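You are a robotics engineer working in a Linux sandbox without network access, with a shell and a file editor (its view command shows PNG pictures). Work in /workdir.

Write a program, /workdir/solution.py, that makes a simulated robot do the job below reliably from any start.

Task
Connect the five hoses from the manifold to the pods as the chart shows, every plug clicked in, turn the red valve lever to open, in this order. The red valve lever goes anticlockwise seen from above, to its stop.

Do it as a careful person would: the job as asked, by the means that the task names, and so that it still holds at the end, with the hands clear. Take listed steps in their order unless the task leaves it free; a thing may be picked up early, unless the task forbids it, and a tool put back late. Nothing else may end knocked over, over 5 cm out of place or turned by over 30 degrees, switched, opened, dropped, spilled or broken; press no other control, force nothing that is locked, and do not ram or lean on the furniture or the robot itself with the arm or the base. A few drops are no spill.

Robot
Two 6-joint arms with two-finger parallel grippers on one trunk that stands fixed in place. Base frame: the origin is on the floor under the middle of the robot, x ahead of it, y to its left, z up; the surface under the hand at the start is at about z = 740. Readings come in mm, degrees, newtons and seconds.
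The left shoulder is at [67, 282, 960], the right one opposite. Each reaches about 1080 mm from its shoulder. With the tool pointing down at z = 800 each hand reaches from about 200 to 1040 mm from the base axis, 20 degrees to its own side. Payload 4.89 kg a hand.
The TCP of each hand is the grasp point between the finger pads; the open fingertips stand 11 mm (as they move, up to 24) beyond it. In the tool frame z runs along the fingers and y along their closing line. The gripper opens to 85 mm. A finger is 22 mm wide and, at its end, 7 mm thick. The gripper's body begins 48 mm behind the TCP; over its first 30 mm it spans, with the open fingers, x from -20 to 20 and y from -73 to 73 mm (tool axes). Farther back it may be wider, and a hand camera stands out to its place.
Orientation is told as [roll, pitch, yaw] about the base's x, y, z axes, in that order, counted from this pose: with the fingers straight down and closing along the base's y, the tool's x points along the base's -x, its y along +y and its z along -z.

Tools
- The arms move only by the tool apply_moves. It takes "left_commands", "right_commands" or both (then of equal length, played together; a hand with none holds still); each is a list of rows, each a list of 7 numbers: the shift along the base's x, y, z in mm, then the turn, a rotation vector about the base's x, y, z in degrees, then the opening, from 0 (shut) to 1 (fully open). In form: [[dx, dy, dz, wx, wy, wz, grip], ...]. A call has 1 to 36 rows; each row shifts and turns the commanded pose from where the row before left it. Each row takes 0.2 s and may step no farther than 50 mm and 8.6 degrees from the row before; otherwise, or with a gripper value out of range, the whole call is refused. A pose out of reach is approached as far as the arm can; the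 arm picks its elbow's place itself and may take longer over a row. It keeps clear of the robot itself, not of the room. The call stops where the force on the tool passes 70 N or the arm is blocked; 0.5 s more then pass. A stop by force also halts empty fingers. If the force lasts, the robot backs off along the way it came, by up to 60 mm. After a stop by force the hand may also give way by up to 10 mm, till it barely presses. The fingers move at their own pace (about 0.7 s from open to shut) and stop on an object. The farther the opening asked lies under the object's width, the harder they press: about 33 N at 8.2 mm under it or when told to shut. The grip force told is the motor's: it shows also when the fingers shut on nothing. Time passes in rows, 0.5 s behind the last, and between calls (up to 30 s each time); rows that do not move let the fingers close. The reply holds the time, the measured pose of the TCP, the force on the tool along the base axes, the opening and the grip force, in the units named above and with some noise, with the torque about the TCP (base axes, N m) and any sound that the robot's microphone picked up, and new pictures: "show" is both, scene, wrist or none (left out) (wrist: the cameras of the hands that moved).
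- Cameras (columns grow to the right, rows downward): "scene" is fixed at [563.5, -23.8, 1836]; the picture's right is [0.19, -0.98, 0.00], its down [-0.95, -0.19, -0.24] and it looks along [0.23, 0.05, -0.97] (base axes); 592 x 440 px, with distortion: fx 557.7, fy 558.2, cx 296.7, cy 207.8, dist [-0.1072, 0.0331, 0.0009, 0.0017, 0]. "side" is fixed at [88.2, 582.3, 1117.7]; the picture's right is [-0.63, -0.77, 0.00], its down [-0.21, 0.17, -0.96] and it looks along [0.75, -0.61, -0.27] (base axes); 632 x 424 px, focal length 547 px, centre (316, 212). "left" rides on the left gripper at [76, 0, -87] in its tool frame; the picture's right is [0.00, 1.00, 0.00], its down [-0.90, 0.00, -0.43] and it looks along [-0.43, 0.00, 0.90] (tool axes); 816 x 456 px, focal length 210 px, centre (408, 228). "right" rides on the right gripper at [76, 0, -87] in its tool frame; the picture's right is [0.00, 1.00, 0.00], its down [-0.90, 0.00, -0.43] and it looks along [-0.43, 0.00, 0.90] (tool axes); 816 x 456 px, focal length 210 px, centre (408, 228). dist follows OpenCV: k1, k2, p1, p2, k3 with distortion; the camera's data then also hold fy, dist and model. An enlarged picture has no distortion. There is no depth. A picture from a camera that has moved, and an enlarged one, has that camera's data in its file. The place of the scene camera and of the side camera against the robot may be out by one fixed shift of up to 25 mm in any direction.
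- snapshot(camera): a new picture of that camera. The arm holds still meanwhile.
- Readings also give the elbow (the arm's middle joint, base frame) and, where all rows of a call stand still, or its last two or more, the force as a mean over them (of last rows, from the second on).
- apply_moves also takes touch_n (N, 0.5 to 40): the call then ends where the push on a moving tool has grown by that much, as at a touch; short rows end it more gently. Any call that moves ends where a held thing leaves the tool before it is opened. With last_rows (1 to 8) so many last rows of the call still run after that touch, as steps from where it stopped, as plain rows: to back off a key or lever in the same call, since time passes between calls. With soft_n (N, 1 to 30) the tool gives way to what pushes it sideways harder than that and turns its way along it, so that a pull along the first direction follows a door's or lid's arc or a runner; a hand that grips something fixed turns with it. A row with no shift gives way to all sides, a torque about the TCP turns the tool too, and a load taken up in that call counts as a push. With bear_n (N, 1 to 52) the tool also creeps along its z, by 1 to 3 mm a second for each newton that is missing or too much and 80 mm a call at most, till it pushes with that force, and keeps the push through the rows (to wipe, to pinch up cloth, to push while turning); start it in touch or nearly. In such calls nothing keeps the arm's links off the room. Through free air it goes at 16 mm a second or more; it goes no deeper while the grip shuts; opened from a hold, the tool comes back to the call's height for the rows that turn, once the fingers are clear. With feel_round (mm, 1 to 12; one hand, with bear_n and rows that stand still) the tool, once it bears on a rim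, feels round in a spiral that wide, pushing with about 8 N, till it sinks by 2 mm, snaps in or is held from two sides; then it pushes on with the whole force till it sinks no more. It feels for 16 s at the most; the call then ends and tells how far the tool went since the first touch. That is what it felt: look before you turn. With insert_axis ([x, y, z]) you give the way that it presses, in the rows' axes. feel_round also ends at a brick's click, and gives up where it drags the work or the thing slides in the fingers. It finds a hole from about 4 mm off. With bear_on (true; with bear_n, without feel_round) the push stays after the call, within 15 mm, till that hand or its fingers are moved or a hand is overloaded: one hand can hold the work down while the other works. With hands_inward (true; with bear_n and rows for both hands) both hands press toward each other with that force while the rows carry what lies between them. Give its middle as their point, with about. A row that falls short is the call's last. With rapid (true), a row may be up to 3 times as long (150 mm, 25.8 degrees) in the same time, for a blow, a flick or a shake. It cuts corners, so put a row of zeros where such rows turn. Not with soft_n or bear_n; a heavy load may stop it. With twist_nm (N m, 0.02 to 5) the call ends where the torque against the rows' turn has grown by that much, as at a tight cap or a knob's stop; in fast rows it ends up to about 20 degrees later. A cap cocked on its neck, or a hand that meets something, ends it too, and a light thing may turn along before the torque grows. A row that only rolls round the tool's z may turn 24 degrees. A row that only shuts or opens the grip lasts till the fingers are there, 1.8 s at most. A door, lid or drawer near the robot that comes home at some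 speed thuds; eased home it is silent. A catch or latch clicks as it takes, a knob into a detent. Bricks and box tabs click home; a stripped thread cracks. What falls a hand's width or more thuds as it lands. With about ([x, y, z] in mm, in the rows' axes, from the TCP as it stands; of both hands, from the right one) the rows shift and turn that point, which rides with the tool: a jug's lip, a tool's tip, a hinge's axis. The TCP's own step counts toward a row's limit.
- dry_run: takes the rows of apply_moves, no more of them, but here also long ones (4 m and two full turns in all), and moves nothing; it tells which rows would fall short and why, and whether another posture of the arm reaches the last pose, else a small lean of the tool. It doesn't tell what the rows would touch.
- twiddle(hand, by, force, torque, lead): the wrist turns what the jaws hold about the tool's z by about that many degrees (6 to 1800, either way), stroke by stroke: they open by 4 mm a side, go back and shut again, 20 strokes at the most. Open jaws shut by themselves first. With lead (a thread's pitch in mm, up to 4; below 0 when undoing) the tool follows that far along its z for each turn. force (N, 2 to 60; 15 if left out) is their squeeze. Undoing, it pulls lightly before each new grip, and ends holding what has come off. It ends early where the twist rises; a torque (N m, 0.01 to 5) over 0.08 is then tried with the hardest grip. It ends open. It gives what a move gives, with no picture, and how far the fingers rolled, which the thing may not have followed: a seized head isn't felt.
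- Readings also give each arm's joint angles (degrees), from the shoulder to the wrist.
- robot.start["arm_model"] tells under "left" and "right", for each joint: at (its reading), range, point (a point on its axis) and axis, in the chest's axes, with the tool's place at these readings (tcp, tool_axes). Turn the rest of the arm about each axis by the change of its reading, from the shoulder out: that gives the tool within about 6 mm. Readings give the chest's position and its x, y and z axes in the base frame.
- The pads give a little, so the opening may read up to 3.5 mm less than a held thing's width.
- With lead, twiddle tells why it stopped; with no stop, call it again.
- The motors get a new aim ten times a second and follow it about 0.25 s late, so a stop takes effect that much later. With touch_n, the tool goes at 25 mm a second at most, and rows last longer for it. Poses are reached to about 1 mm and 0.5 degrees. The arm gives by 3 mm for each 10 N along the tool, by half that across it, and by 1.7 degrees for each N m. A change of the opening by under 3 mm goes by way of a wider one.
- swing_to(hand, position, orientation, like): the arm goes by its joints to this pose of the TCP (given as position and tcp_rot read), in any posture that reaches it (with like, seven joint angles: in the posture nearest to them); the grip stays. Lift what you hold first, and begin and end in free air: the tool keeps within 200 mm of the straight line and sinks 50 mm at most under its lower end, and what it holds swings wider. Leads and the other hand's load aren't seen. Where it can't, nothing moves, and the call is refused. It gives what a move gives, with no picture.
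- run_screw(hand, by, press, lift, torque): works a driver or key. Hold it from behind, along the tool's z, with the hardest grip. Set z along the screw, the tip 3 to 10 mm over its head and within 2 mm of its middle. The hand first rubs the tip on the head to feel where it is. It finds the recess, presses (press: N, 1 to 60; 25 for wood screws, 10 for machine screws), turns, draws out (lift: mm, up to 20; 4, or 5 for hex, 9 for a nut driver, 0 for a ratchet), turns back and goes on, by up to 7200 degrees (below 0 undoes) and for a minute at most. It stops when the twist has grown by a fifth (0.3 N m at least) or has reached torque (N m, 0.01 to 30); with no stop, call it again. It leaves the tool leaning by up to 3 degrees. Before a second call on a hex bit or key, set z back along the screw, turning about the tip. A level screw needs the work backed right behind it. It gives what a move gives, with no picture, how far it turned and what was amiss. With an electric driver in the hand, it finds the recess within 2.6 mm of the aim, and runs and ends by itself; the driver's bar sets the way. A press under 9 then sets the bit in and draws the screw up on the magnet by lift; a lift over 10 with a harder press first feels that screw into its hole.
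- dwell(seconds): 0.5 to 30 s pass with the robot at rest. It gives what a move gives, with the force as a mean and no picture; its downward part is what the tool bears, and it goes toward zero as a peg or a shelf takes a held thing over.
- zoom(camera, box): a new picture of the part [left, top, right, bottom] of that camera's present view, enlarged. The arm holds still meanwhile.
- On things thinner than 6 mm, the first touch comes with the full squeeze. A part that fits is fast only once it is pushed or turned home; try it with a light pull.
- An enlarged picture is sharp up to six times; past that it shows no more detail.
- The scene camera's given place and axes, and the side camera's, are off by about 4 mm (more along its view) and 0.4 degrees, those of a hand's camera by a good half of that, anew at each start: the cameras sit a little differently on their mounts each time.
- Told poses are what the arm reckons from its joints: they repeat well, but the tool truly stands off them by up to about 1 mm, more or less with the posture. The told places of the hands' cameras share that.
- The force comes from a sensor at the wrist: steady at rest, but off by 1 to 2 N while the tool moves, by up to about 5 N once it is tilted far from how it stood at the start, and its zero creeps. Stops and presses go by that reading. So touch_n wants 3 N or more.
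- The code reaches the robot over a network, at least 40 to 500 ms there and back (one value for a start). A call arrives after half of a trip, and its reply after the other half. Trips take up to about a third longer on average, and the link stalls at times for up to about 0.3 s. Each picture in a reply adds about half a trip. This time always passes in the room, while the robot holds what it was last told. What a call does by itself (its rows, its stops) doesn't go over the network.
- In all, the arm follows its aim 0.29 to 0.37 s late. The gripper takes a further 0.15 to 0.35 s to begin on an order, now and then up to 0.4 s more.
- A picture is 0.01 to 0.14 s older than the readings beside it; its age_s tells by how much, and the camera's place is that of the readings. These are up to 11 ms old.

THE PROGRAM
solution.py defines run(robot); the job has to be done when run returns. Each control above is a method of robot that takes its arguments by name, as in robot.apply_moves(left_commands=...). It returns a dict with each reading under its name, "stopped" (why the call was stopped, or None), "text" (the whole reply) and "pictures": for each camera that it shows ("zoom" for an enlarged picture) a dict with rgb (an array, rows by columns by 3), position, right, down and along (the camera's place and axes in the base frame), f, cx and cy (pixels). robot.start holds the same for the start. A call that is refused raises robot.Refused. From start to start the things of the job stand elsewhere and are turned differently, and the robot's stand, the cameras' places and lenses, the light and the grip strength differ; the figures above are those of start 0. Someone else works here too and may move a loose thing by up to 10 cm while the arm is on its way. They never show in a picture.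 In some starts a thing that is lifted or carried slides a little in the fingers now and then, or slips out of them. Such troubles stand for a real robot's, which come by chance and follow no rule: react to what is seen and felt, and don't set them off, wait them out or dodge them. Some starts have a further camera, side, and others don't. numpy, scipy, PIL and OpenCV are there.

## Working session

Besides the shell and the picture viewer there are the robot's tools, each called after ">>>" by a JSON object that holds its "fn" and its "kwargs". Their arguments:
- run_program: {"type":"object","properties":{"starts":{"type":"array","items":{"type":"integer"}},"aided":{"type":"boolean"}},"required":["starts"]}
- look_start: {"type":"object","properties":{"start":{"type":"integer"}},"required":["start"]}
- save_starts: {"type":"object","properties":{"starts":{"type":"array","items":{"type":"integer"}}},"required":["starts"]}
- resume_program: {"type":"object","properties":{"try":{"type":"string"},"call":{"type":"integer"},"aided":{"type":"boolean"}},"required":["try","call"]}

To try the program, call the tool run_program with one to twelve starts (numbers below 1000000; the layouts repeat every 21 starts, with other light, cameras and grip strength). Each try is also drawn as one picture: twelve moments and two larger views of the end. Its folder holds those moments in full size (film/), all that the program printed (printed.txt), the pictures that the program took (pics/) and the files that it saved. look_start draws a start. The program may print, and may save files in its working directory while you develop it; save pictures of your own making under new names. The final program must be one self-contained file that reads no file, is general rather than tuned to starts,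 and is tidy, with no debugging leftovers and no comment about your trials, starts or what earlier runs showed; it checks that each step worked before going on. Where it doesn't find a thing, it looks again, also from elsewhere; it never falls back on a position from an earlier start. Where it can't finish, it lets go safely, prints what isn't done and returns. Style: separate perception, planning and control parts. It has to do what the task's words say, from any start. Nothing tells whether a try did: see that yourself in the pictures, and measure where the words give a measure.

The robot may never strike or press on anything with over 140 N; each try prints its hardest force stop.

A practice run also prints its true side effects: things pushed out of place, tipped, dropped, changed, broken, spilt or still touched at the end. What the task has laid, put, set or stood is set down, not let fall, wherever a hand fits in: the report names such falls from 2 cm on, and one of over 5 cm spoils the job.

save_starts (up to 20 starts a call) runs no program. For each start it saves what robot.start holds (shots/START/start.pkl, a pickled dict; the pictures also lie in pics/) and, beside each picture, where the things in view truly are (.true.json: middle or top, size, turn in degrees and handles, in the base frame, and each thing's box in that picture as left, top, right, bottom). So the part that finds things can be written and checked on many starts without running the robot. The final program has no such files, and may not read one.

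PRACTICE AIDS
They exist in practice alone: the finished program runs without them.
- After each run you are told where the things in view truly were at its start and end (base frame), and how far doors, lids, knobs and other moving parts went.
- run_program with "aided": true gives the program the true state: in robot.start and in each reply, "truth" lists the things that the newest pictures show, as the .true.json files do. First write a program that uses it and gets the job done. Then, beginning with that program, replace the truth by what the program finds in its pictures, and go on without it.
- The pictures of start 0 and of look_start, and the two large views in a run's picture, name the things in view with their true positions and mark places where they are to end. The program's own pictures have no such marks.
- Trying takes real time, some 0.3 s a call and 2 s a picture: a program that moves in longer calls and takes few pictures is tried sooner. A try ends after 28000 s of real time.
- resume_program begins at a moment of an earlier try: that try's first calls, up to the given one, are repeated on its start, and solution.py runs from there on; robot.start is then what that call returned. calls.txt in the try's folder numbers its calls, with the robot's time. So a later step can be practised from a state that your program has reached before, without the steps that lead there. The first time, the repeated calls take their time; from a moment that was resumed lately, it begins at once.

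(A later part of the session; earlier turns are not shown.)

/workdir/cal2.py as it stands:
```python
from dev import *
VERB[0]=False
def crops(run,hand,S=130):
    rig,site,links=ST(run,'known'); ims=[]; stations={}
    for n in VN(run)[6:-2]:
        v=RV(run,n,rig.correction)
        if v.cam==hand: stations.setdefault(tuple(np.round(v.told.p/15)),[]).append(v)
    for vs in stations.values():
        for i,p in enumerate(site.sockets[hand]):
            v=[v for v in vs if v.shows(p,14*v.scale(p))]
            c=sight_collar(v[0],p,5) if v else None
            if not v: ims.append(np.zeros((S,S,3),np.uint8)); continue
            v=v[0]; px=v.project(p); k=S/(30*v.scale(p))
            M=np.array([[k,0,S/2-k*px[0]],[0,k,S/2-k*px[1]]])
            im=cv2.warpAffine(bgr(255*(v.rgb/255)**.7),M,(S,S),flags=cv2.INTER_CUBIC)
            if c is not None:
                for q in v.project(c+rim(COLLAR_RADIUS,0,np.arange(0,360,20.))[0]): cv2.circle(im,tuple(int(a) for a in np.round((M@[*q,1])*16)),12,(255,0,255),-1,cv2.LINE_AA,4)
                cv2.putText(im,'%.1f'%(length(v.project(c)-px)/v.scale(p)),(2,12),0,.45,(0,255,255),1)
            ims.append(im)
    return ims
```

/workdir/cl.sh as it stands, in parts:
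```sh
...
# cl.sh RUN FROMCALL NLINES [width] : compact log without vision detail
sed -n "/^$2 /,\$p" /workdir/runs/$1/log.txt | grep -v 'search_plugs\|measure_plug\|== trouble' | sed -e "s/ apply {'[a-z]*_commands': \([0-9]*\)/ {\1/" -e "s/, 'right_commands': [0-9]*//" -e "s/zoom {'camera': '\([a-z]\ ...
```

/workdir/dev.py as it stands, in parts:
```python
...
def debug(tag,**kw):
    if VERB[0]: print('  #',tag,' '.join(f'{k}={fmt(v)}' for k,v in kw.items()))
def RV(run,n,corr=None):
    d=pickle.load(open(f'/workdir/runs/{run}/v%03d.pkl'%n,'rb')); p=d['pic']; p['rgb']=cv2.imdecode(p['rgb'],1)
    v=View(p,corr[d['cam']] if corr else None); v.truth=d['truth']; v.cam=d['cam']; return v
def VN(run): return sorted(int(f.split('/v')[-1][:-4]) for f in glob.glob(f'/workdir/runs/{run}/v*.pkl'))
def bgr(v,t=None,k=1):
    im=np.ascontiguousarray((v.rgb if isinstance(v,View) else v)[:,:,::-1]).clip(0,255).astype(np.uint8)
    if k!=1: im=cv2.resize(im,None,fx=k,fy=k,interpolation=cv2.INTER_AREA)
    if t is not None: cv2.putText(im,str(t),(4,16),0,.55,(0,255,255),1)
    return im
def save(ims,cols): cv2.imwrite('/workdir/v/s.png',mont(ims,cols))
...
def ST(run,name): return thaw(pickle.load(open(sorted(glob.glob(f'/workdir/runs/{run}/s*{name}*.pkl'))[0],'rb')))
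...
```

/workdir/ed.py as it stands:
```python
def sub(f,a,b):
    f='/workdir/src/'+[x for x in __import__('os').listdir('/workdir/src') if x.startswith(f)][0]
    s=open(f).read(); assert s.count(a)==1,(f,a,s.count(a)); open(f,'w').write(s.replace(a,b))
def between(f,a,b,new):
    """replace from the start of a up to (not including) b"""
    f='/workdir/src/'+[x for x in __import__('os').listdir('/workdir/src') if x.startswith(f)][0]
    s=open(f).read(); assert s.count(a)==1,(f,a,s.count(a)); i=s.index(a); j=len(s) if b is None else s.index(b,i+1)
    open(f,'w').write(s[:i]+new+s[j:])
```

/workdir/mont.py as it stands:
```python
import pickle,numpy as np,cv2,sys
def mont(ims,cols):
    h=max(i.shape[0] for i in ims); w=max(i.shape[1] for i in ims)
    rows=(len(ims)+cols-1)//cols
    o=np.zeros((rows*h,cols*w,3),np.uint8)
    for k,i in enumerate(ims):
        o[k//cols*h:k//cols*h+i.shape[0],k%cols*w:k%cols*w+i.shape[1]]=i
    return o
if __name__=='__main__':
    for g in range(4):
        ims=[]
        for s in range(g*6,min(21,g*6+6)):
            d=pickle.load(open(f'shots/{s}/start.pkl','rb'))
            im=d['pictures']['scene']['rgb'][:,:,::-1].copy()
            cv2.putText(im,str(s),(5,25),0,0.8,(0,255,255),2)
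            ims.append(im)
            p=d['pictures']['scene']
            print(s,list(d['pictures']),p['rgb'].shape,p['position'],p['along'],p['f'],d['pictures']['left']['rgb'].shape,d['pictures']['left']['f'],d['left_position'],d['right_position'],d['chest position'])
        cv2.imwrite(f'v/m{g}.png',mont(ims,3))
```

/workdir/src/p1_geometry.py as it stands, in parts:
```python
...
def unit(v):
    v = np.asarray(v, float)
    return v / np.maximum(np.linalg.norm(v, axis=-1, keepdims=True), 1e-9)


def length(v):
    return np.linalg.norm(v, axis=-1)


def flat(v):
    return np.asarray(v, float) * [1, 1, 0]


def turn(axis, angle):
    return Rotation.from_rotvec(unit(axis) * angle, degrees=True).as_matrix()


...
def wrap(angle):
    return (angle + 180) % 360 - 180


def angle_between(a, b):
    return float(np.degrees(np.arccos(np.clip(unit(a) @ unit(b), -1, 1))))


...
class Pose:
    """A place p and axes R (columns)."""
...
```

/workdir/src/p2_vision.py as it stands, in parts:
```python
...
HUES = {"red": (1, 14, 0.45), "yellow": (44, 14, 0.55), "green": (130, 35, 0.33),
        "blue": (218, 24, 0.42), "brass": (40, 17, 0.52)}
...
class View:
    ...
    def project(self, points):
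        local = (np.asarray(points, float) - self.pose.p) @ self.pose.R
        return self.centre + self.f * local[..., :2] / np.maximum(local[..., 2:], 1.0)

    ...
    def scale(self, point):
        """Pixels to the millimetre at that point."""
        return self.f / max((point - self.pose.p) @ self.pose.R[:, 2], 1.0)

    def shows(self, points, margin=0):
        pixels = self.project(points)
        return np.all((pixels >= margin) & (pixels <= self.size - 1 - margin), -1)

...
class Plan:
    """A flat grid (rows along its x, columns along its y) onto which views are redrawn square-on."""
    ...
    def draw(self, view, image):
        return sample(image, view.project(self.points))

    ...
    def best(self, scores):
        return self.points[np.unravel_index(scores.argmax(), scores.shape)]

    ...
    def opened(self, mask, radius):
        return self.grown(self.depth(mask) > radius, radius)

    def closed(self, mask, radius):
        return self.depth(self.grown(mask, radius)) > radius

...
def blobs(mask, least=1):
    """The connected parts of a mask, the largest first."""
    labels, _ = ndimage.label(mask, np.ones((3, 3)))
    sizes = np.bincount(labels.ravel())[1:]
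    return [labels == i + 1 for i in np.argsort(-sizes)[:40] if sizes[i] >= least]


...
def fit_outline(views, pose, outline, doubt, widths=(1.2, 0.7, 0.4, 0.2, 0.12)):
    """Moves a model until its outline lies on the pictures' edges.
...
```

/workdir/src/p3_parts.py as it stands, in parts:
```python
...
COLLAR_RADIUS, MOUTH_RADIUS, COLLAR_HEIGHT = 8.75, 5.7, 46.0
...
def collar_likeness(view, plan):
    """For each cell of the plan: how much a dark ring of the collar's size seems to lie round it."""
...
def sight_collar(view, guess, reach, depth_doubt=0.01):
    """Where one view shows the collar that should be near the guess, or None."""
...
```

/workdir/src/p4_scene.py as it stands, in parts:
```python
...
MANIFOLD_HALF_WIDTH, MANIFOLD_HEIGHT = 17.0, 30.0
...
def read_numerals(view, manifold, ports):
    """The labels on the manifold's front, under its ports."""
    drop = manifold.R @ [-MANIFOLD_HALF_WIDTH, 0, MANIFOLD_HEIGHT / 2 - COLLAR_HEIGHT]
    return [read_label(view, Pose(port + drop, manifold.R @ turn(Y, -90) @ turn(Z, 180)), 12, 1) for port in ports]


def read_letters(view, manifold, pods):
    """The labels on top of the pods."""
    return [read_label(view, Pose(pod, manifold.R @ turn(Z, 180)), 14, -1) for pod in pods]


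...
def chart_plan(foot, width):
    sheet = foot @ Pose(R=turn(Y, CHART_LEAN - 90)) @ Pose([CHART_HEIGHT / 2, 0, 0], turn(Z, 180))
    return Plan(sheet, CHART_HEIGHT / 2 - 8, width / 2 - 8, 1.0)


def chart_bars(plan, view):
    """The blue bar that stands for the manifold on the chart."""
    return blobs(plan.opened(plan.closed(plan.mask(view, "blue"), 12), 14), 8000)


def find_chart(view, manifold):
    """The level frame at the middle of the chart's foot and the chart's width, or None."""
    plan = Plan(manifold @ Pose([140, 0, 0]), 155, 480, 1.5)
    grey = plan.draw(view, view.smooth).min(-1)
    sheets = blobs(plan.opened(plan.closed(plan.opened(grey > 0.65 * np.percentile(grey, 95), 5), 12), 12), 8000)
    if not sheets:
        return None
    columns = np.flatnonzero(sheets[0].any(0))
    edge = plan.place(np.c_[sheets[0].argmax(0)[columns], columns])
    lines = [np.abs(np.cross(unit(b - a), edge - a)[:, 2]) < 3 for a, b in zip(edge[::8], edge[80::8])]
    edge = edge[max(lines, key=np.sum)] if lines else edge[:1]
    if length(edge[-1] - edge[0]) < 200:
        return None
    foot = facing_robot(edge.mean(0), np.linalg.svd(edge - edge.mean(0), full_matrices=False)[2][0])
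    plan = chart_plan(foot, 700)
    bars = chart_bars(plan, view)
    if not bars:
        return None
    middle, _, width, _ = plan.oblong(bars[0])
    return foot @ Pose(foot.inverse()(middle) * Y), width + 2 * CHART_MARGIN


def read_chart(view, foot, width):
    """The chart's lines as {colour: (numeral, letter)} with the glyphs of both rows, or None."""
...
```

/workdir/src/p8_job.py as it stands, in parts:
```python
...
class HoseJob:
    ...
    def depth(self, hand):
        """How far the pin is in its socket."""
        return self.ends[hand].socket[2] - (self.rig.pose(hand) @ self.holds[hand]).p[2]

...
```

View /workdir/v/s.png

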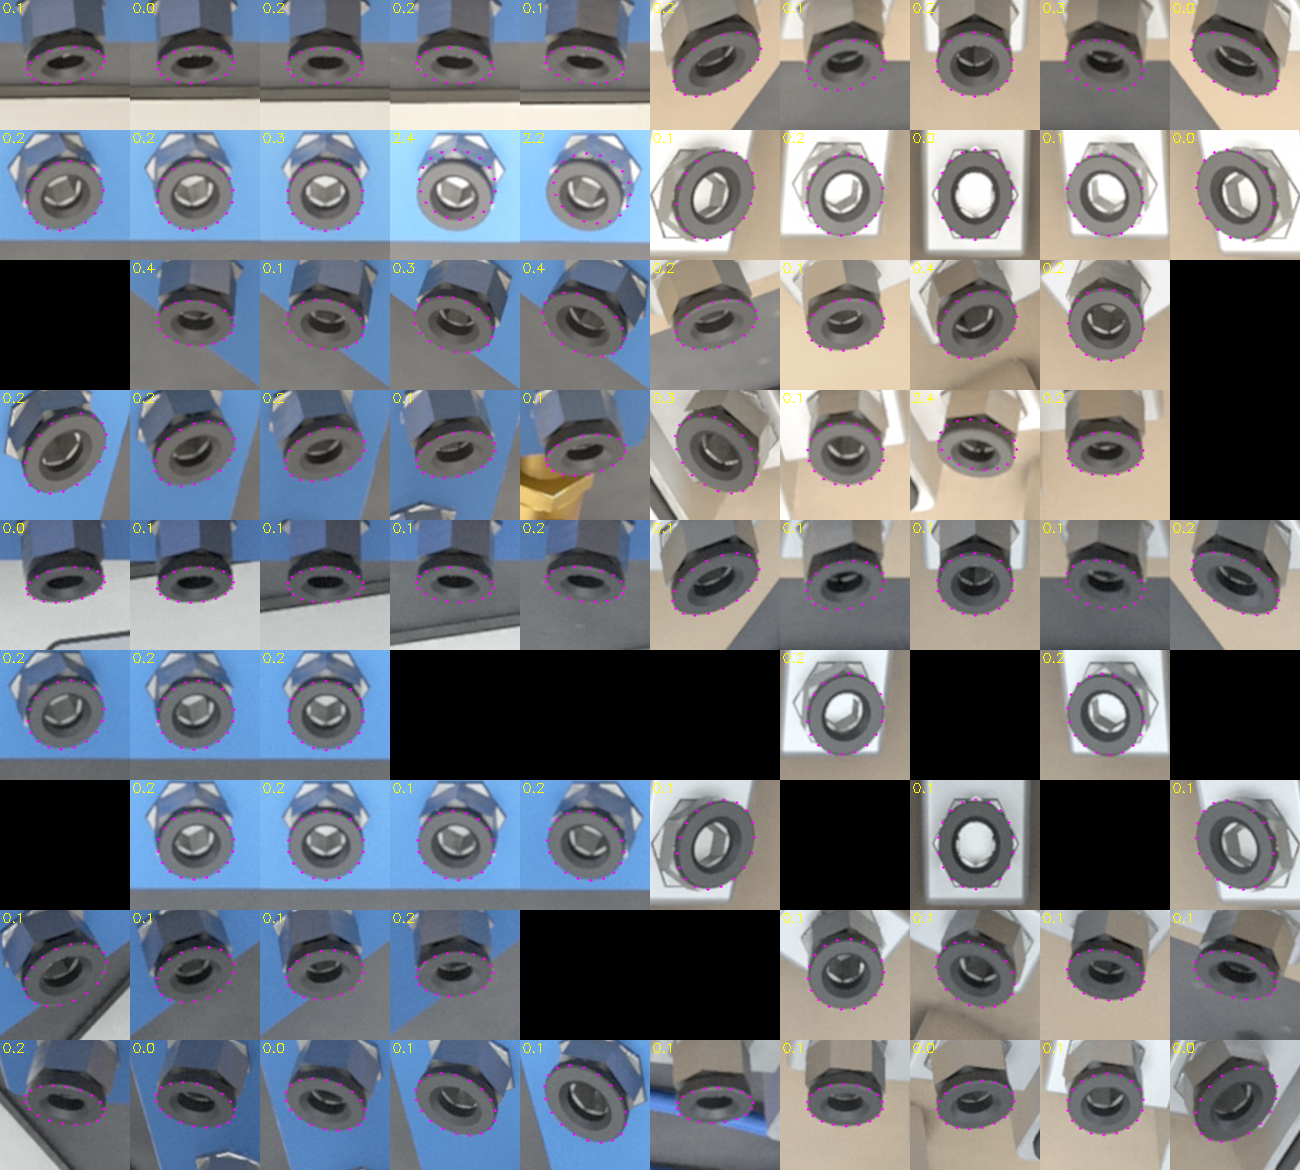

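```bash
cd /workdir && python3 - <<'EOF'
from ed import *
between('p3','def sight_collar(','def adjust_bundle','''def sight_collar(view, guess, reach, depth_doubt=0.01):
    """Where one view shows the collar that should be near the guess, or None."""
    if not view.shows(guess, 10 * view.scale(guess)):
        return None
    plan = Plan(Pose(guess), reach + 10, reach + 10, 0.4)
    likeness = collar_likeness(view, plan) * (length(plan.points - guess) <= reach)
    if likeness.max() < 0.15:
        return None
    # The collar's dark side looks much like its top, so the fit is tried at steps along the line of sight.
    sight = unit(guess - view.pose.p)
    step, doubt = unit(flat(sight)) / abs(sight[2]), (2, 2, depth_doubt, 0.01, 0.01, 0.01)
    starts = [guess] + [plan.best(likeness) + count * step for count in range(-1, 4)]
    fits = [fit_outline([view], Pose(start), collar_outline, doubt, (0.6, 0.4, 0.25, 0.15)) for start in starts]
    pose, support = max(fits, key=lambda fit: fit[1])
    debug("sight_collar", likeness=likeness.max(), support=support)
    return pose.p if support > 0.25 else None


''')
EOF
python3 - <<'EOF'
from cal2 import *
import dev
from multiprocessing import Pool
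def one(run):
    rig,site,links=ST(run,'known'); out=[]
    rec=[]; dev.debug=lambda tag,**k: rec.append(k)
    for n in VN(run)[6:-2]:
        v=RV(run,n,rig.correction)
        for p in site.sockets[v.cam]:
            if v.shows(p,20*v.scale(p)) and v.scale(p)>3 and angle_between(v.pose.p-p,Z)<66:
                rec.clear(); c=sight_collar(v,p+[3,-3,0],9)
                out.append((9 if c is None else length(v.project(c)-v.project(p))/v.scale(p),*(rec[0].values() if rec else (0,0))))
    return np.array(out)
runs=[f.split('/')[1] for f in sorted(glob.glob('runs/031*/log.txt'))]
with Pool(4) as p:
    for r,o in zip(runs,p.map(one,runs)): print(r,len(o),np.percentile(o[:,0],[50,90,100]),'lik',o[:,1].min().round(2),'sup',np.percentile(o[:,2],[0,10,50]),o[o[:,0]>.8].tolist())
ims=[]
for r in runs:
    rig,site,links=ST(r,'known'); v=RV(r,VN(r)[-1],rig.correction); m=site.manifold
    drop = m.R @ [-MANIFOLD_HALF_WIDTH, 0, MANIFOLD_HEIGHT / 2 - COLLAR_HEIGHT]
    for port in site.sockets['right'][:5]:
        ims.append(bgr(Plan(Pose(port + drop, m.R @ turn(Y, -90) @ turn(Z, 180)), 12, 14, 0.5).draw(v,v.rgb),None,2))
    for g in read_numerals(v,m,site.sockets['right'][:5]): ims.append(bgr(np.repeat(g.reshape(16,16,1)*1500+100,3,2),None,6))
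save(ims,10)
EOF
```

```text
031_start1 95 [0.08 0.19 0.45] lik 0.36 sup [0.46 0.56 0.69] []
031_start23 97 [0.13 0.25 0.53] lik 0.49 sup [0.51 0.56 0.67] []
031_start32 89 [0.1  0.16 0.43] lik 0.49 sup [0.5  0.57 0.68] []
031_start38 96 [0.1  0.17 0.28] lik 0.47 sup [0.44 0.54 0.66] []
031_start56 94 [0.12 0.4  3.9 ] lik 0.24 sup [0.49 0.52 0.64] [[3.897029270020964, 0.4650568626782138, 0.49531036915602633], [2.5826293408335306, 0.5073217696855471, 0.7348804291584412], [2.5176297132900496, 0.519522644075529, 0.7822280942835503], [2.768388108131965, 0.418630628424726, 0.7363382490956073], [1.3510062257691478, 0.5826361807411331, 0.6367634207153977]]
031_start77 94 [0.1  0.18 0.23] lik 0.48 sup [0.48 0.55 0.66] []
```

View /workdir/v/s.png

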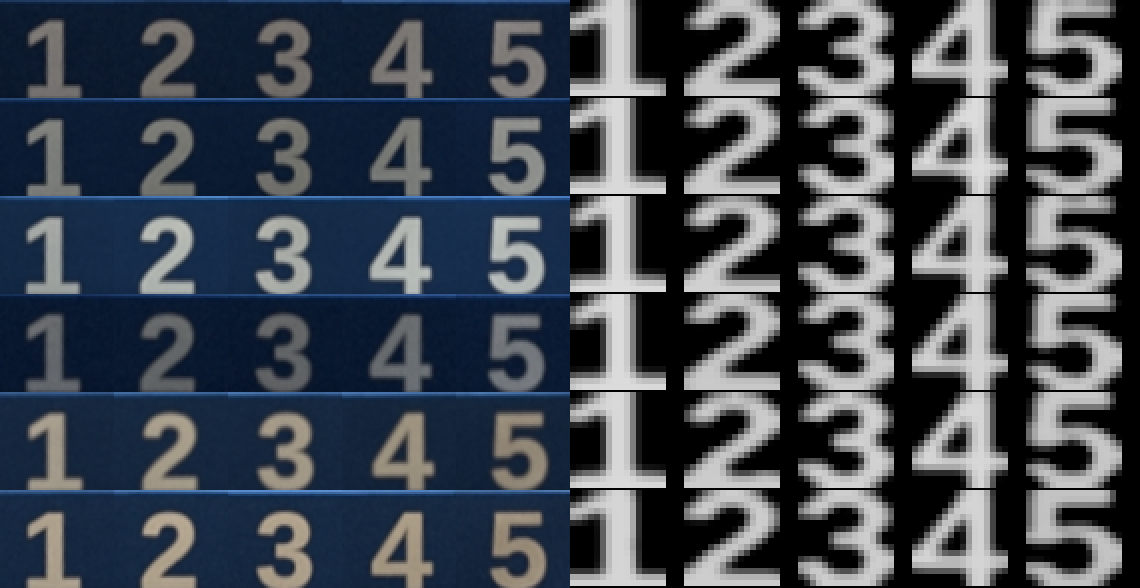

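```bash
cd /workdir && grep -n "def read_chart" -A42 src/p4_scene.py; grep -n "^MANIFOLD\|^CHART\|COLLAR_HEIGHT" src/p*.py | cut -c1-150; python3 - <<'EOF'
from cal2 import *
ims=[]
for r in ('031_start77','031_start56'):
    rig,site,links=ST(r,'known'); v=RV(r,VN(r)[5]); m=site.manifold
    sheet=find_chart(v,m); pl=chart_plan(*sheet); ims.append(bgr(pl.draw(v,v.rgb),None,1.5))
    lines,nu,le=read_chart(v,*sheet)
    ims.append(bgr(np.hstack([np.repeat(g.reshape(16,16,1)*1500+100,3,2) for g in nu]),None,4))
save(ims,4)
EOF
```

```text
130:def read_chart(view, foot, width):
131-    """The chart's lines as {colour: (numeral, letter)} with the glyphs of both rows, or None."""
132-    plan = chart_plan(foot, width)
133-    blue, bars = plan.mask(view, "blue"), chart_bars(plan, view)
134-    if not bars:
135-        return None
136-    rows, columns = np.indices(plan.shape)
137-    below = (rows > rows[bars[0]].mean()) & ~plan.grown(bars[0], 3)
138-    ends, lowest = {}, []
139-    for colour in COLOURS[:4]:
140-        line = plan.opened(plan.mask(view, colour) & below, 1.5)
141-        if line.sum() < 200:
142-            return None
143-        lowest.append(rows[line].max())
144-        ends[colour] = [columns[line & near].mean() for near in (rows < rows[line].min() + 8, rows > lowest[-1] - 8)]
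145-    grey = plan.draw(view, view.smooth).max(-1)
146-    band = np.abs(rows - np.median(lowest) - 25) < 21
147-    ink = plan.opened(band & (grey < np.percentile(grey[band], [2, 40]).mean()), 1.0)
148-    labels = [sorted(blobs(mask, 60)[:5], key=lambda blob: columns[blob].mean())
149-              for mask in (~blue & (plan.depth(bars[0]) > 2), ink)]
150-    if min(map(len, labels)) < 5:
151-        return None
152-    lines = {colour: tuple(int(np.argmin([abs(columns[blob].mean() - end) for blob in row]))
153-                           for row, end in zip(labels, both)) for colour, both in ends.items()}
154-    unused = [set(range(5)) - set(taken) for taken in zip(*lines.values())]
155-    if max(map(len, unused)) > 1:
156-        return None
157-    lines["white"] = tuple(rest.pop() for rest in unused)
158-    return lines, *([glyph(blob) for blob in row] for row in labels)
159-
160-
161-def find_lever(view, manifold):
162-    """The middle and the direction of the lever's red grip, or None."""
163-    plan = Plan(manifold @ Pose([0, 0, LEVER_HEIGHT]), 110, 290, 0.7)
164-    grips = [plan.oblong(blob) for blob in blobs(plan.opened(plan.closed(plan.mask(view, "red"), 1), 8), 1200)]
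165-    grips = [grip for grip in grips if 42 < grip[2] < 75 and grip[3] < 32]
166-    return grips[0][:2] if grips else None
167-
168-
169-@dataclass
170-class LyingHose:
171-    """A loose hose as seen from above."""
172-    points: np.ndarray      # along the middle of the tube
src/p3_parts.py:11:COLLAR_RADIUS, MOUTH_RADIUS, COLLAR_HEIGHT = 8.75, 5.7, 46.0
src/p4_scene.py:7:MANIFOLD_HALF_WIDTH, MANIFOLD_HEIGHT = 17.0, 30.0
src/p4_scene.py:8:CHART_LEAN, CHART_HEIGHT, CHART_MARGIN = 29.0, 300.0, 25.0
src/p4_scene.py:52:    plan = Plan(manifold @ Pose([-110, 0, COLLAR_HEIGHT]), 150, 220, 0.6)
src/p4_scene.py:82:    drop = manifold.R @ [-MANIFOLD_HALF_WIDTH, 0, MANIFOLD_HEIGHT / 2 - COLLAR_HEIGHT]
src/p6_plan.py:53:                 ((-19, -130, 0), (19, 130, COLLAR_HEIGHT), ("blue", "white")),
```

View /workdir/v/s.png

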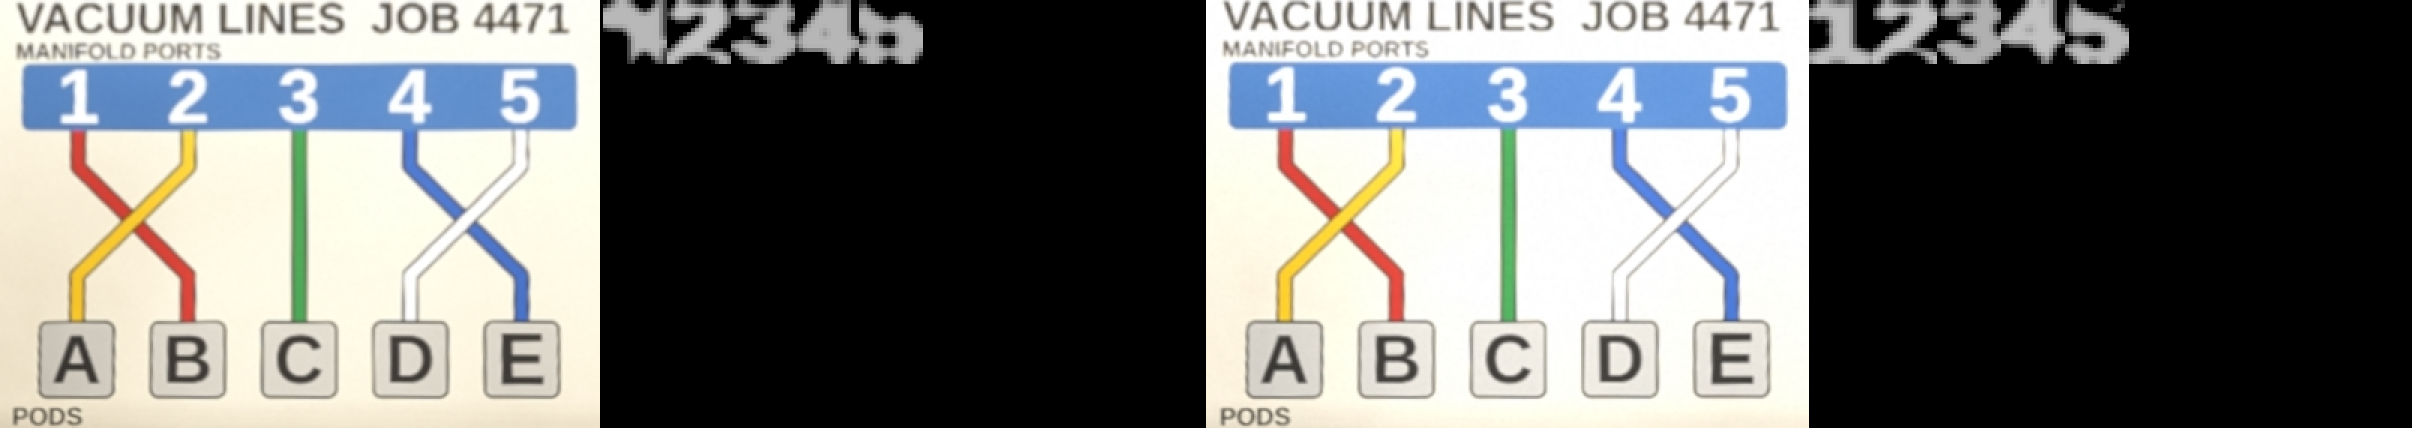

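```bash
cd /workdir && python3 - <<'EOF'
from ed import *
sub('p4','''    blue, bars = plan.mask(view, "blue"), chart_bars(plan, view)
    if not bars:
        return None
    rows''','''    bars = chart_bars(plan, view)
    if not bars:
        return None
    rows''')
sub('p4','''    grey = plan.draw(view, view.smooth).max(-1)
    band = np.abs(rows - np.median(lowest) - 25) < 21
    ink = plan.opened(band & (grey < np.percentile(grey[band], [2, 40]).mean()), 1.0)
    labels = [sorted(blobs(mask, 60)[:5], key=lambda blob: columns[blob].mean())
              for mask in (~blue & (plan.depth(bars[0]) > 2), ink)]
''','''    grey = plan.draw(view, view.smooth)[..., 0]
    bar, band = plan.depth(bars[0]) > 1, np.abs(rows - np.median(lowest) - 25) < 21
    numerals = plan.opened(bar & (grey > np.percentile(grey[bar], [40, 98]).mean()), 1.0)
    letters = plan.opened(band & (grey < np.percentile(grey[band], [2, 40]).mean()), 1.0)
    labels = [sorted(blobs(mask, 60)[:5], key=lambda blob: columns[blob].mean()) for mask in (numerals, letters)]
''')
sub('p4','plan.closed(plan.mask(view, "blue"), 12), 14), 8000)','plan.closed(plan.opened(plan.mask(view, "blue"), 7), 24), 14), 8000)')
sub('p4','MANIFOLD_HEIGHT / 2 - COLLAR_HEIGHT]','MANIFOLD_HEIGHT / 2 - COLLAR_HEIGHT - 2]')
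EOF
cat > t_chart.py <<'EOF'
from cal2 import *
from multiprocessing import Pool
rig,site,links=ST('031_start1','known'); 
ref=read_numerals(RV('031_start1',VN('031_start1')[-1],rig.correction),site.manifold,site.sockets['right'][:5]),read_letters(RV('031_start1',VN('031_start1')[-2],rig.correction),site.manifold,site.pods)
def one(r):
    rig,site,links=ST(r,'known'); out=[]
    for gain in (1,.55,1.35):
        v=RV(r,VN(r)[5 if r.startswith('031') else 1]); v.rgb=(v.rgb*gain).clip(0,255); v.smooth=cv2.GaussianBlur(v.rgb,(0,0),.8)
        sheet=find_chart(v,site.manifold); c=sheet and read_chart(v,*sheet)
        if not c: out.append('FAIL' if sheet else 'NOSHEET'); continue
        ok=c[0]=={'red':(0,1),'yellow':(1,0),'green':(2,2),'blue':(3,4),'white':(4,3)}
        out.append('%s %.2f %.2f'%('' if ok else 'WRONG',*(np.diag(np.array(a)@np.array(b).T).min() for a,b in zip(c[1:],ref))))
    return r[-2:]+','.join(out)
runs=[f.split('/')[1] for f in sorted(glob.glob('runs/02[4679]*/log.txt')+glob.glob('runs/03[01]*/log.txt'))]
with Pool(4) as p: print(' | '.join(p.map(one,runs)))
EOF
python3 t_chart.py
```

```text
10WRONG -0.19 0.96,WRONG -0.19 0.96,NOSHEET | 18FAIL,FAIL,FAIL | t7 -0.04 0.97, -0.04 0.97, -0.08 0.97 | 19NOSHEET,NOSHEET,NOSHEET | t4 -0.08 0.97, -0.08 0.97,NOSHEET | t6FAIL,FAIL,FAIL | t9 -0.04 0.94, -0.04 0.94, 0.03 0.96 | t0FAIL,FAIL,FAIL | t1 -0.18 0.94, -0.18 0.94,FAIL | 14 -0.16 0.97, -0.16 0.97, -0.08 0.96 | t8 -0.09 0.94, -0.09 0.94, 0.12 0.94 | 23 -0.06 0.97, -0.06 0.97, -0.10 0.97 | 24 -0.02 0.96, -0.02 0.96, -0.02 0.94 | 26FAIL,FAIL,FAIL | 32 0.12 0.97, 0.12 0.97, 0.02 0.96 | 35FAIL,FAIL, -0.06 0.97 | 36 0.02 0.94, 0.02 0.94, -0.02 0.98 | 33 -0.12 0.98, -0.12 0.98, 0.00 0.98 | 34FAIL,FAIL,FAIL | 37FAIL,FAIL,FAIL | 38FAIL,FAIL,FAIL | 41 -0.04 0.96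, -0.04 0.96,FAIL | 56NOSHEET,NOSHEET,NOSHEET | 77NOSHEET,NOSHEET,NOSHEET | t1 -0.11 0.93, -0.11 0.93, -0.04 0.91 | 23FAIL,FAIL,FAIL | 32 -0.01 0.96, -0.01 0.96,FAIL | 38FAIL,FAIL,FAIL | 56FAIL,FAIL,NOSHEET | 77NOSHEET,NOSHEET,NOSHEET
```

```bash
cd /workdir && python3 - <<'EOF'
from ed import *
sub('p4','plan.closed(plan.opened(plan.mask(view, "blue"), 7), 24), 14), 8000)','plan.closed(plan.mask(view, "blue"), 20), 14), 8000)')
EOF
python3 t_chart.py
```

```text
10 0.93 0.95, 0.93 0.95, 0.84 0.97 | 18 0.96 0.95, 0.96 0.95,FAIL | t7 0.94 0.97, 0.94 0.97, 0.94 0.97 | 19 0.87 0.97, 0.87 0.97, 0.87 0.96 | t4 0.86 0.97, 0.86 0.97,FAIL | t6 0.97 0.96, 0.97 0.96, 0.96 0.96 | t9 0.91 0.93, 0.91 0.93, 0.87 0.96 | t0 0.98 0.95, 0.98 0.95, 0.95 0.96 | t1 0.93 0.94, 0.93 0.94,FAIL | 14 0.95 0.97, 0.95 0.97, 0.94 0.96 | t8 0.96 0.94, 0.96 0.94, 0.95 0.94 | 23 0.94 0.97, 0.94 0.97, 0.90 0.97 | 24 0.88 0.96, 0.88 0.96, 0.89 0.94 | 26 0.94 0.93, 0.94 0.93, 0.94 0.97 | 32 0.94 0.97, 0.94 0.97, 0.97 0.96 | 35 0.91 0.93, 0.91 0.93, 0.94 0.97 | 36 0.96 0.94, 0.96 0.94, 0.95 0.98 | 33 0.93 0.98, 0.93 0.98, 0.92 0.98 | 34 0.97 0.97, 0.97 0.97, 0.92 0.95 | 37 0.93 0.91, 0.93 0.91, 0.93 0.95 | 38 0.94 0.94, 0.94 0.94, 0.96 0.95 | 41 0.95 0.95, 0.95 0.95,FAIL | 56 0.95 0.97, 0.95 0.97, 0.86 0.96 | 77 0.89 0.96, 0.89 0.96, 0.81 0.97 | t1 0.94 0.93, 0.94 0.93, 0.91 0.91 | 23 0.94 0.96, 0.94 0.96, 0.90 0.94 | 32 0.97 0.96, 0.97 0.96,FAIL | 38 0.93 0.95, 0.93 0.95, 0.97 0.94 | 56 0.90 0.96, 0.90 0.96,FAIL | 77 0.89 0.97, 0.89 0.97,FAIL
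```

```bash
cd /workdir && python3 - <<'EOF'
from ed import *
sub('p4','''def chart_bars(plan, view):''','''def chart_ink(plan, view, colour):
    """Where the chart is printed in that colour, however pale the picture makes it."""
    hue, saturation, _ = cv2.split(cv2.cvtColor(plan.draw(view, view.smooth), cv2.COLOR_RGB2HSV))
    return (np.abs(wrap(hue - HUES[colour][0])) < HUES[colour][1] + 7) & (saturation > 0.3)


def chart_bars(plan, view):''')
sub('p4','plan.closed(plan.mask(view, "blue"), 20), 14), 8000)','plan.closed(chart_ink(plan, view, "blue"), 20), 14), 8000)')
sub('p4','plan.opened(plan.mask(view, colour) & below, 1.5)','plan.opened(chart_ink(plan, view, colour) & below, 1.5)')
EOF
python3 t_chart.py
```

```text
10 0.96 0.96, 0.96 0.96, 0.92 0.97 | 18 0.96 0.95, 0.96 0.95, 0.97 0.97 | t7 0.94 0.97, 0.94 0.97, 0.94 0.97 | 19 0.90 0.97, 0.90 0.97, 0.91 0.97 | t4 0.95 0.97, 0.95 0.97, 0.94 0.96 | t6 0.97 0.96, 0.97 0.96, 0.96 0.95 | t9 0.96 0.94, 0.96 0.94, 0.94 0.96 | t0 0.98 0.95, 0.98 0.95, 0.95 0.96 | t1 0.93 0.94, 0.93 0.94, 0.93 0.90 | 14 0.96 0.97, 0.96 0.97, 0.96 0.96 | t8 0.96 0.94, 0.96 0.94, 0.95 0.94 | 23 0.98 0.97, 0.98 0.97, 0.93 0.97 | 24 0.93 0.97, 0.93 0.97, 0.95 0.94 | 26 0.95 0.97, 0.95 0.97, 0.95 0.97 | 32 0.94 0.97, 0.94 0.97, 0.97 0.96 | 35 0.91 0.93, 0.91 0.93, 0.94 0.97 | 36 0.96 0.94, 0.96 0.94, 0.95 0.98 | 33 0.97 0.98, 0.97 0.98, 0.94 0.98 | 34 0.97 0.97, 0.97 0.97, 0.92 0.95 | 37 0.93 0.95, 0.93 0.95, 0.93 0.93 | 38 0.94 0.94, 0.94 0.94, 0.96 0.95 | 41 0.95 0.96, 0.95 0.96, 0.96 0.96 | 56 0.97 0.97, 0.97 0.97, 0.95 0.97 | 77 0.96 0.97, 0.96 0.97, 0.87 0.97 | t1 0.94 0.93, 0.94 0.93, 0.91 0.92 | 23 0.96 0.96, 0.96 0.96, 0.96 0.94 | 32 0.97 0.96, 0.97 0.96, 0.97 0.95 | 38 0.93 0.95, 0.93 0.95, 0.97 0.94 | 56 0.94 0.96, 0.94 0.96, 0.86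 0.95 | 77 0.96 0.97, 0.96 0.97, 0.86 0.97
```

```bash
cd /workdir && sed -n 1522,1840p runs/030_start56/log.txt | grep -v 'search_plugs\|measure_plug\|== trouble' | sed -e "s/ apply {'[a-z]*_commands': \([0-9]*\)/ {\1/" -e "s/, 'right_commands': [0-9]*//" -e "s/zoom {'camera': '\([a-z]\).*/z\1/" -e 's/, /,/g' -e 's/ F\[[^]]*\]\( w[0-9.]*\)\/[0-9.]*/\1/g' | awk '/ z[lr]$/{printf "%s ",$0;next}{print substr($0,1,130)}' | head -50
```

```text
  == picked_yellow
  # step twists={} doubtful=[] giver=left
613 t1139.4 {21} R [623.6,195.2,1083.7] [-0.3,-64.0,70.1] w36.5 
614 zr 615 zr 616 zr 617 zr 618 zr 619 t1147.7 {7} R [674.1,186.0,1083.3] [0.5,-64.0,94.8] w36.5 
620 zr 621 zr 622 zr 623 zr 624 zr 625 t1157.2 {13} R [579.7,224.8,1082.9] [0.3,-63.9,44.7] w36.5 
626 zr 627 zr 628 zr 629 zr 630 zr 631 t1166.7 {7} R [552.8,269.7,1083.6] [-0.1,-64.0,20.1] w36.5 
632 zr 633 zr 634 zr 635 zr 636 zr   # spot_plugs near=[668.34 306.91 935.02] plugs=[[662.3 256.2 813. ]^[0.08 0.32 0.94]]
  # swivels costs={0:0.58,60:2.07}
637 t1174.5 {11} R [630.7,278.0,899.9] [-20.0,-26.9,20.6] w35.9 
  # close_in azimuth=-170.00 twist=21.71
638 zr 639 zr 640 t1177.1 {5} R [654.8,268.2,856.1] [-20.2,-25.9,20.7] w35.9 
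641 t1178.8 {2} R [654.8,268.2,855.9] [-20.2,-25.9,20.7] w14.4 
642 zr   # measure_held support=0.78 hold=[21.4 -2.9 45.5]^[-0.59  0.01 -0.81]
643 t1180.6 {2} L [670.4,330.4,1120.1] [-7.9,77.9,76.9] w36.5 heard: thud
644 t1182.6 {6} L [676.4,398.4,1134.9] [-7.8,77.9,77.0] w36.5 
  # step twists={right:22.40} doubtful=[] giver=None
645 zr   # measure_held support=0.75 hold=[21.6 -2.9 45.6]^[-0.59  0.01 -0.81]
646 t1190.4 {32,'left_commands': 32} L [578.1,425.4,1017.6] [-7.8,-47.2,-17.1] w36.5 | R [724.7,308.5,1039.3] [0.5,-36.0,59.4] w14
647 t1192.3 {6} L [558.6,418.1,1048.2] [0.0,-63.9,-22.8] w36.5 
648 zl 649 zl   # spot_plugs near=[677.45 372.57 902.34] plugs=[[731.6 315.3 989.8]^[0. 0. 1.],[768.  269.7 918.4]^[ 0.13 -0.13  0.98]]
  # step twists={right:152.66} doubtful=[] giver=None
650 zr   # measure_held support=0.73 hold=[21.2 -2.2 45.5]^[-0.59  0.01 -0.8 ]
651 t1198.3 {21,'left_commands': 21} L [520.7,430.4,1099.7] [0.3,-0.2,-0.1] w36.5 | R [724.7,182.7,1039.4] [0.6,-36.5,-30.0] w14.4
  # TROUBLE what=no hanging plug can be seen
  # step twists={right:152.66} doubtful=[] giver=None
652 zr   # measure_held support=0.74 hold=[20.2 -2.3 46. ]^[-0.59  0.   -0.81]
653 t1201.1 {8,'left_commands': 8} L [519.3,429.8,1100.9] [-0.2,-0.1,-0.1] w36.5 | R [721.2,247.8,1099.3] [0.8,-36.4,-0.7] w14.4 
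  # TROUBLE what=no hanging plug can be seen
  # step twists={right:152.67} doubtful=[] giver=None
654 zr   # measure_held support=0.73 hold=[20.4 -2.4 45.8]^[-0.59  0.   -0.81]
655 t1203.3 {5,'left_commands': 5} L [520.3,430.1,1099.8] [-0.2,0.4,-0.1] w36.5 | R [721.0,248.8,1039.6] [0.2,-36.4,-0.3] w14.4 
  # TROUBLE what=no hanging plug can be seen
656 t1208.1 {20} R [860.0,-230.6,1079.0] [-0.3,-36.4,0.0] w14.4 
657 t1210.3 {7} R [840.4,-229.5,940.2] [0.4,-36.4,-0.4] w14.4 
```

```bash
cd /workdir && python3 - <<'EOF'
from dev import *
run='030_start56'
ims=[bgr(RV(run,n),n,0.55) for n in (614,626,632,648)]
ns=[n for n in VN(run) if 95<n<190 and RV(run,n).f<430]
print(ns)
ims+=[bgr(RV(run,n),n,0.55) for n in ns[:5]]
save(ims,3)
EOF
sed -n 225,450p runs/030_start56/log.txt | grep -v 'search_plugs\|measure_plug\|== trouble' | sed -e "s/ apply {'[a-z]*_commands': \([0-9]*\)/ {\1/" -e "s/, 'right_commands': [0-9]*//" -e "s/zoom {'camera': '\([a-z]\).*/z\1/" -e 's/, /,/g' -e 's/ F\[[^]]*\]\( w[0-9.]*\)\/[0-9.]*/\1/g' | awk '/ z[lr]$/{printf "%s ",$0;next}{print substr($0,1,130)}' | head -30
```

```text
[112, 115, 120, 123, 126, 129, 135, 139, 147, 149, 153, 162, 164, 166, 168, 170, 181]
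  # TROUBLE what=a plug does not click in
  # step twists={left:6.04,right:54.77} doubtful=[left] giver=None
107 t240.3 {2} L [838.2,160.2,1153.5] [-1.0,-35.3,-89.5] w35.9 
108 t242.3 {6} L [838.9,200.0,1210.9] [-1.0,-35.3,-89.4] w35.9 
  # step twists={right:54.77} doubtful=[] giver=None
109 zr   # measure_held support=0.73 hold=[17.1 -2.1 46.4]^[-0.57 -0.   -0.82]
110 t248.2 {21,'left_commands': 21} L [763.0,-65.9,1034.1] [-15.0,-35.1,-46.2] w35.9 | R [722.8,-212.9,1038.1] [-0.3,-34.5,89.8] w
111 t250.5 {8} L [713.3,-53.2,1049.2] [-0.7,-64.1,-54.4] w35.9 
112 zl 113 zl 114 t254.9 {7} L [763.8,-29.9,1049.2] [0.3,-63.9,-80.5] w35.9 
115 zl 116 zl   # spot_plugs near=[ 789.43 -154.99  902.76] plugs=[[ 725.2 -200.7  990.2]^[-0. -0.  1.],[ 662.5 -224.   982.9]^[0.7  0.51 0.5 ]]
  # step twists={right:76.93} doubtful=[] giver=None
117 zr   # measure_held support=0.64 hold=[17.9 -1.2 46.4]^[-0.57  0.   -0.82]
118 t263.6 {21,'left_commands': 21} L [603.9,-75.2,1033.3] [-15.5,-35.3,-4.2] w35.9 | R [653.4,-199.5,1037.7] [0.0,-34.7,0.1] w14.
119 t266.0 {8} L [556.8,-99.8,1048.4] [-0.1,-63.8,-12.7] w35.9 
120 zl 121 zl 122 t270.4 {7} L [578.7,-48.2,1048.2] [0.3,-63.9,-38.2] w35.9 
123 zl 124 zl 125 t274.8 {7} L [621.0,-11.9,1047.8] [-0.1,-64.4,-62.7] w35.9 
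126 zl 127 zl 128 t279.8 {13} L [543.3,-96.4,1107.2] [-0.2,-52.1,-13.0] w35.9 
129 zl 130 zl   # spot_plugs near=[ 681.99 -123.63  901.91] plugs=[[ 665.1 -200.7  989.3]^[0. 0. 1.],[ 687.1 -151.5  964.2]^[ 0.31 -0.68  0.66]]
  # step twists={right:44.85} doubtful=[] giver=None
131 zr   # measure_held support=0.62 hold=[17.3 -2.  46.6]^[-0.57 -0.   -0.82]
132 t286.7 {16,'left_commands': 16} L [599.9,288.3,1107.7] [-14.8,-35.0,-36.3] w35.9 | R [573.0,-128.2,1107.4] [-0.4,-34.8,0.3] w1
133 t289.3 {9,'left_commands': 9} L [739.1,147.9,1093.8] [-15.3,-35.0,-36.5] w35.9 | R [712.3,12.3,1097.8] [-0.4,-34.8,0.3] w14.4 
134 t291.9 {9} L [687.4,153.8,1108.6] [-0.3,-64.0,-44.7] w35.9 
135 zl 136 zl 137 zl 138 t297.9 {7} L [732.8,184.8,1108.1] [0.3,-64.3,-70.3] w35.9 
139 zl 140 zl   # spot_plugs near=[779.94  66.35 962.19] plugs=[[ 724.7   10.1 1049.6]^[-0.  0.  1.],[ 710.9    1.  1034.7]^[ 0.6  -0.37  0.71]]
  # step twists={right:135.32} doubtful=[] giver=None
141 zr   # measure_held support=0.74 hold=[17.2 -2.2 46.5]^[-0.57  0.   -0.82]
142 t305.2 {21,'left_commands': 21} L [520.5,430.2,1101.1] [-0.1,0.3,-0.2] w35.9 | R [727.3,-187.4,1038.2] [0.1,-34.5,-90.1] w14.4
  # TROUBLE what=no hanging plug can be seen
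  # step twists={right:135.32} doubtful=[] giver=None
```

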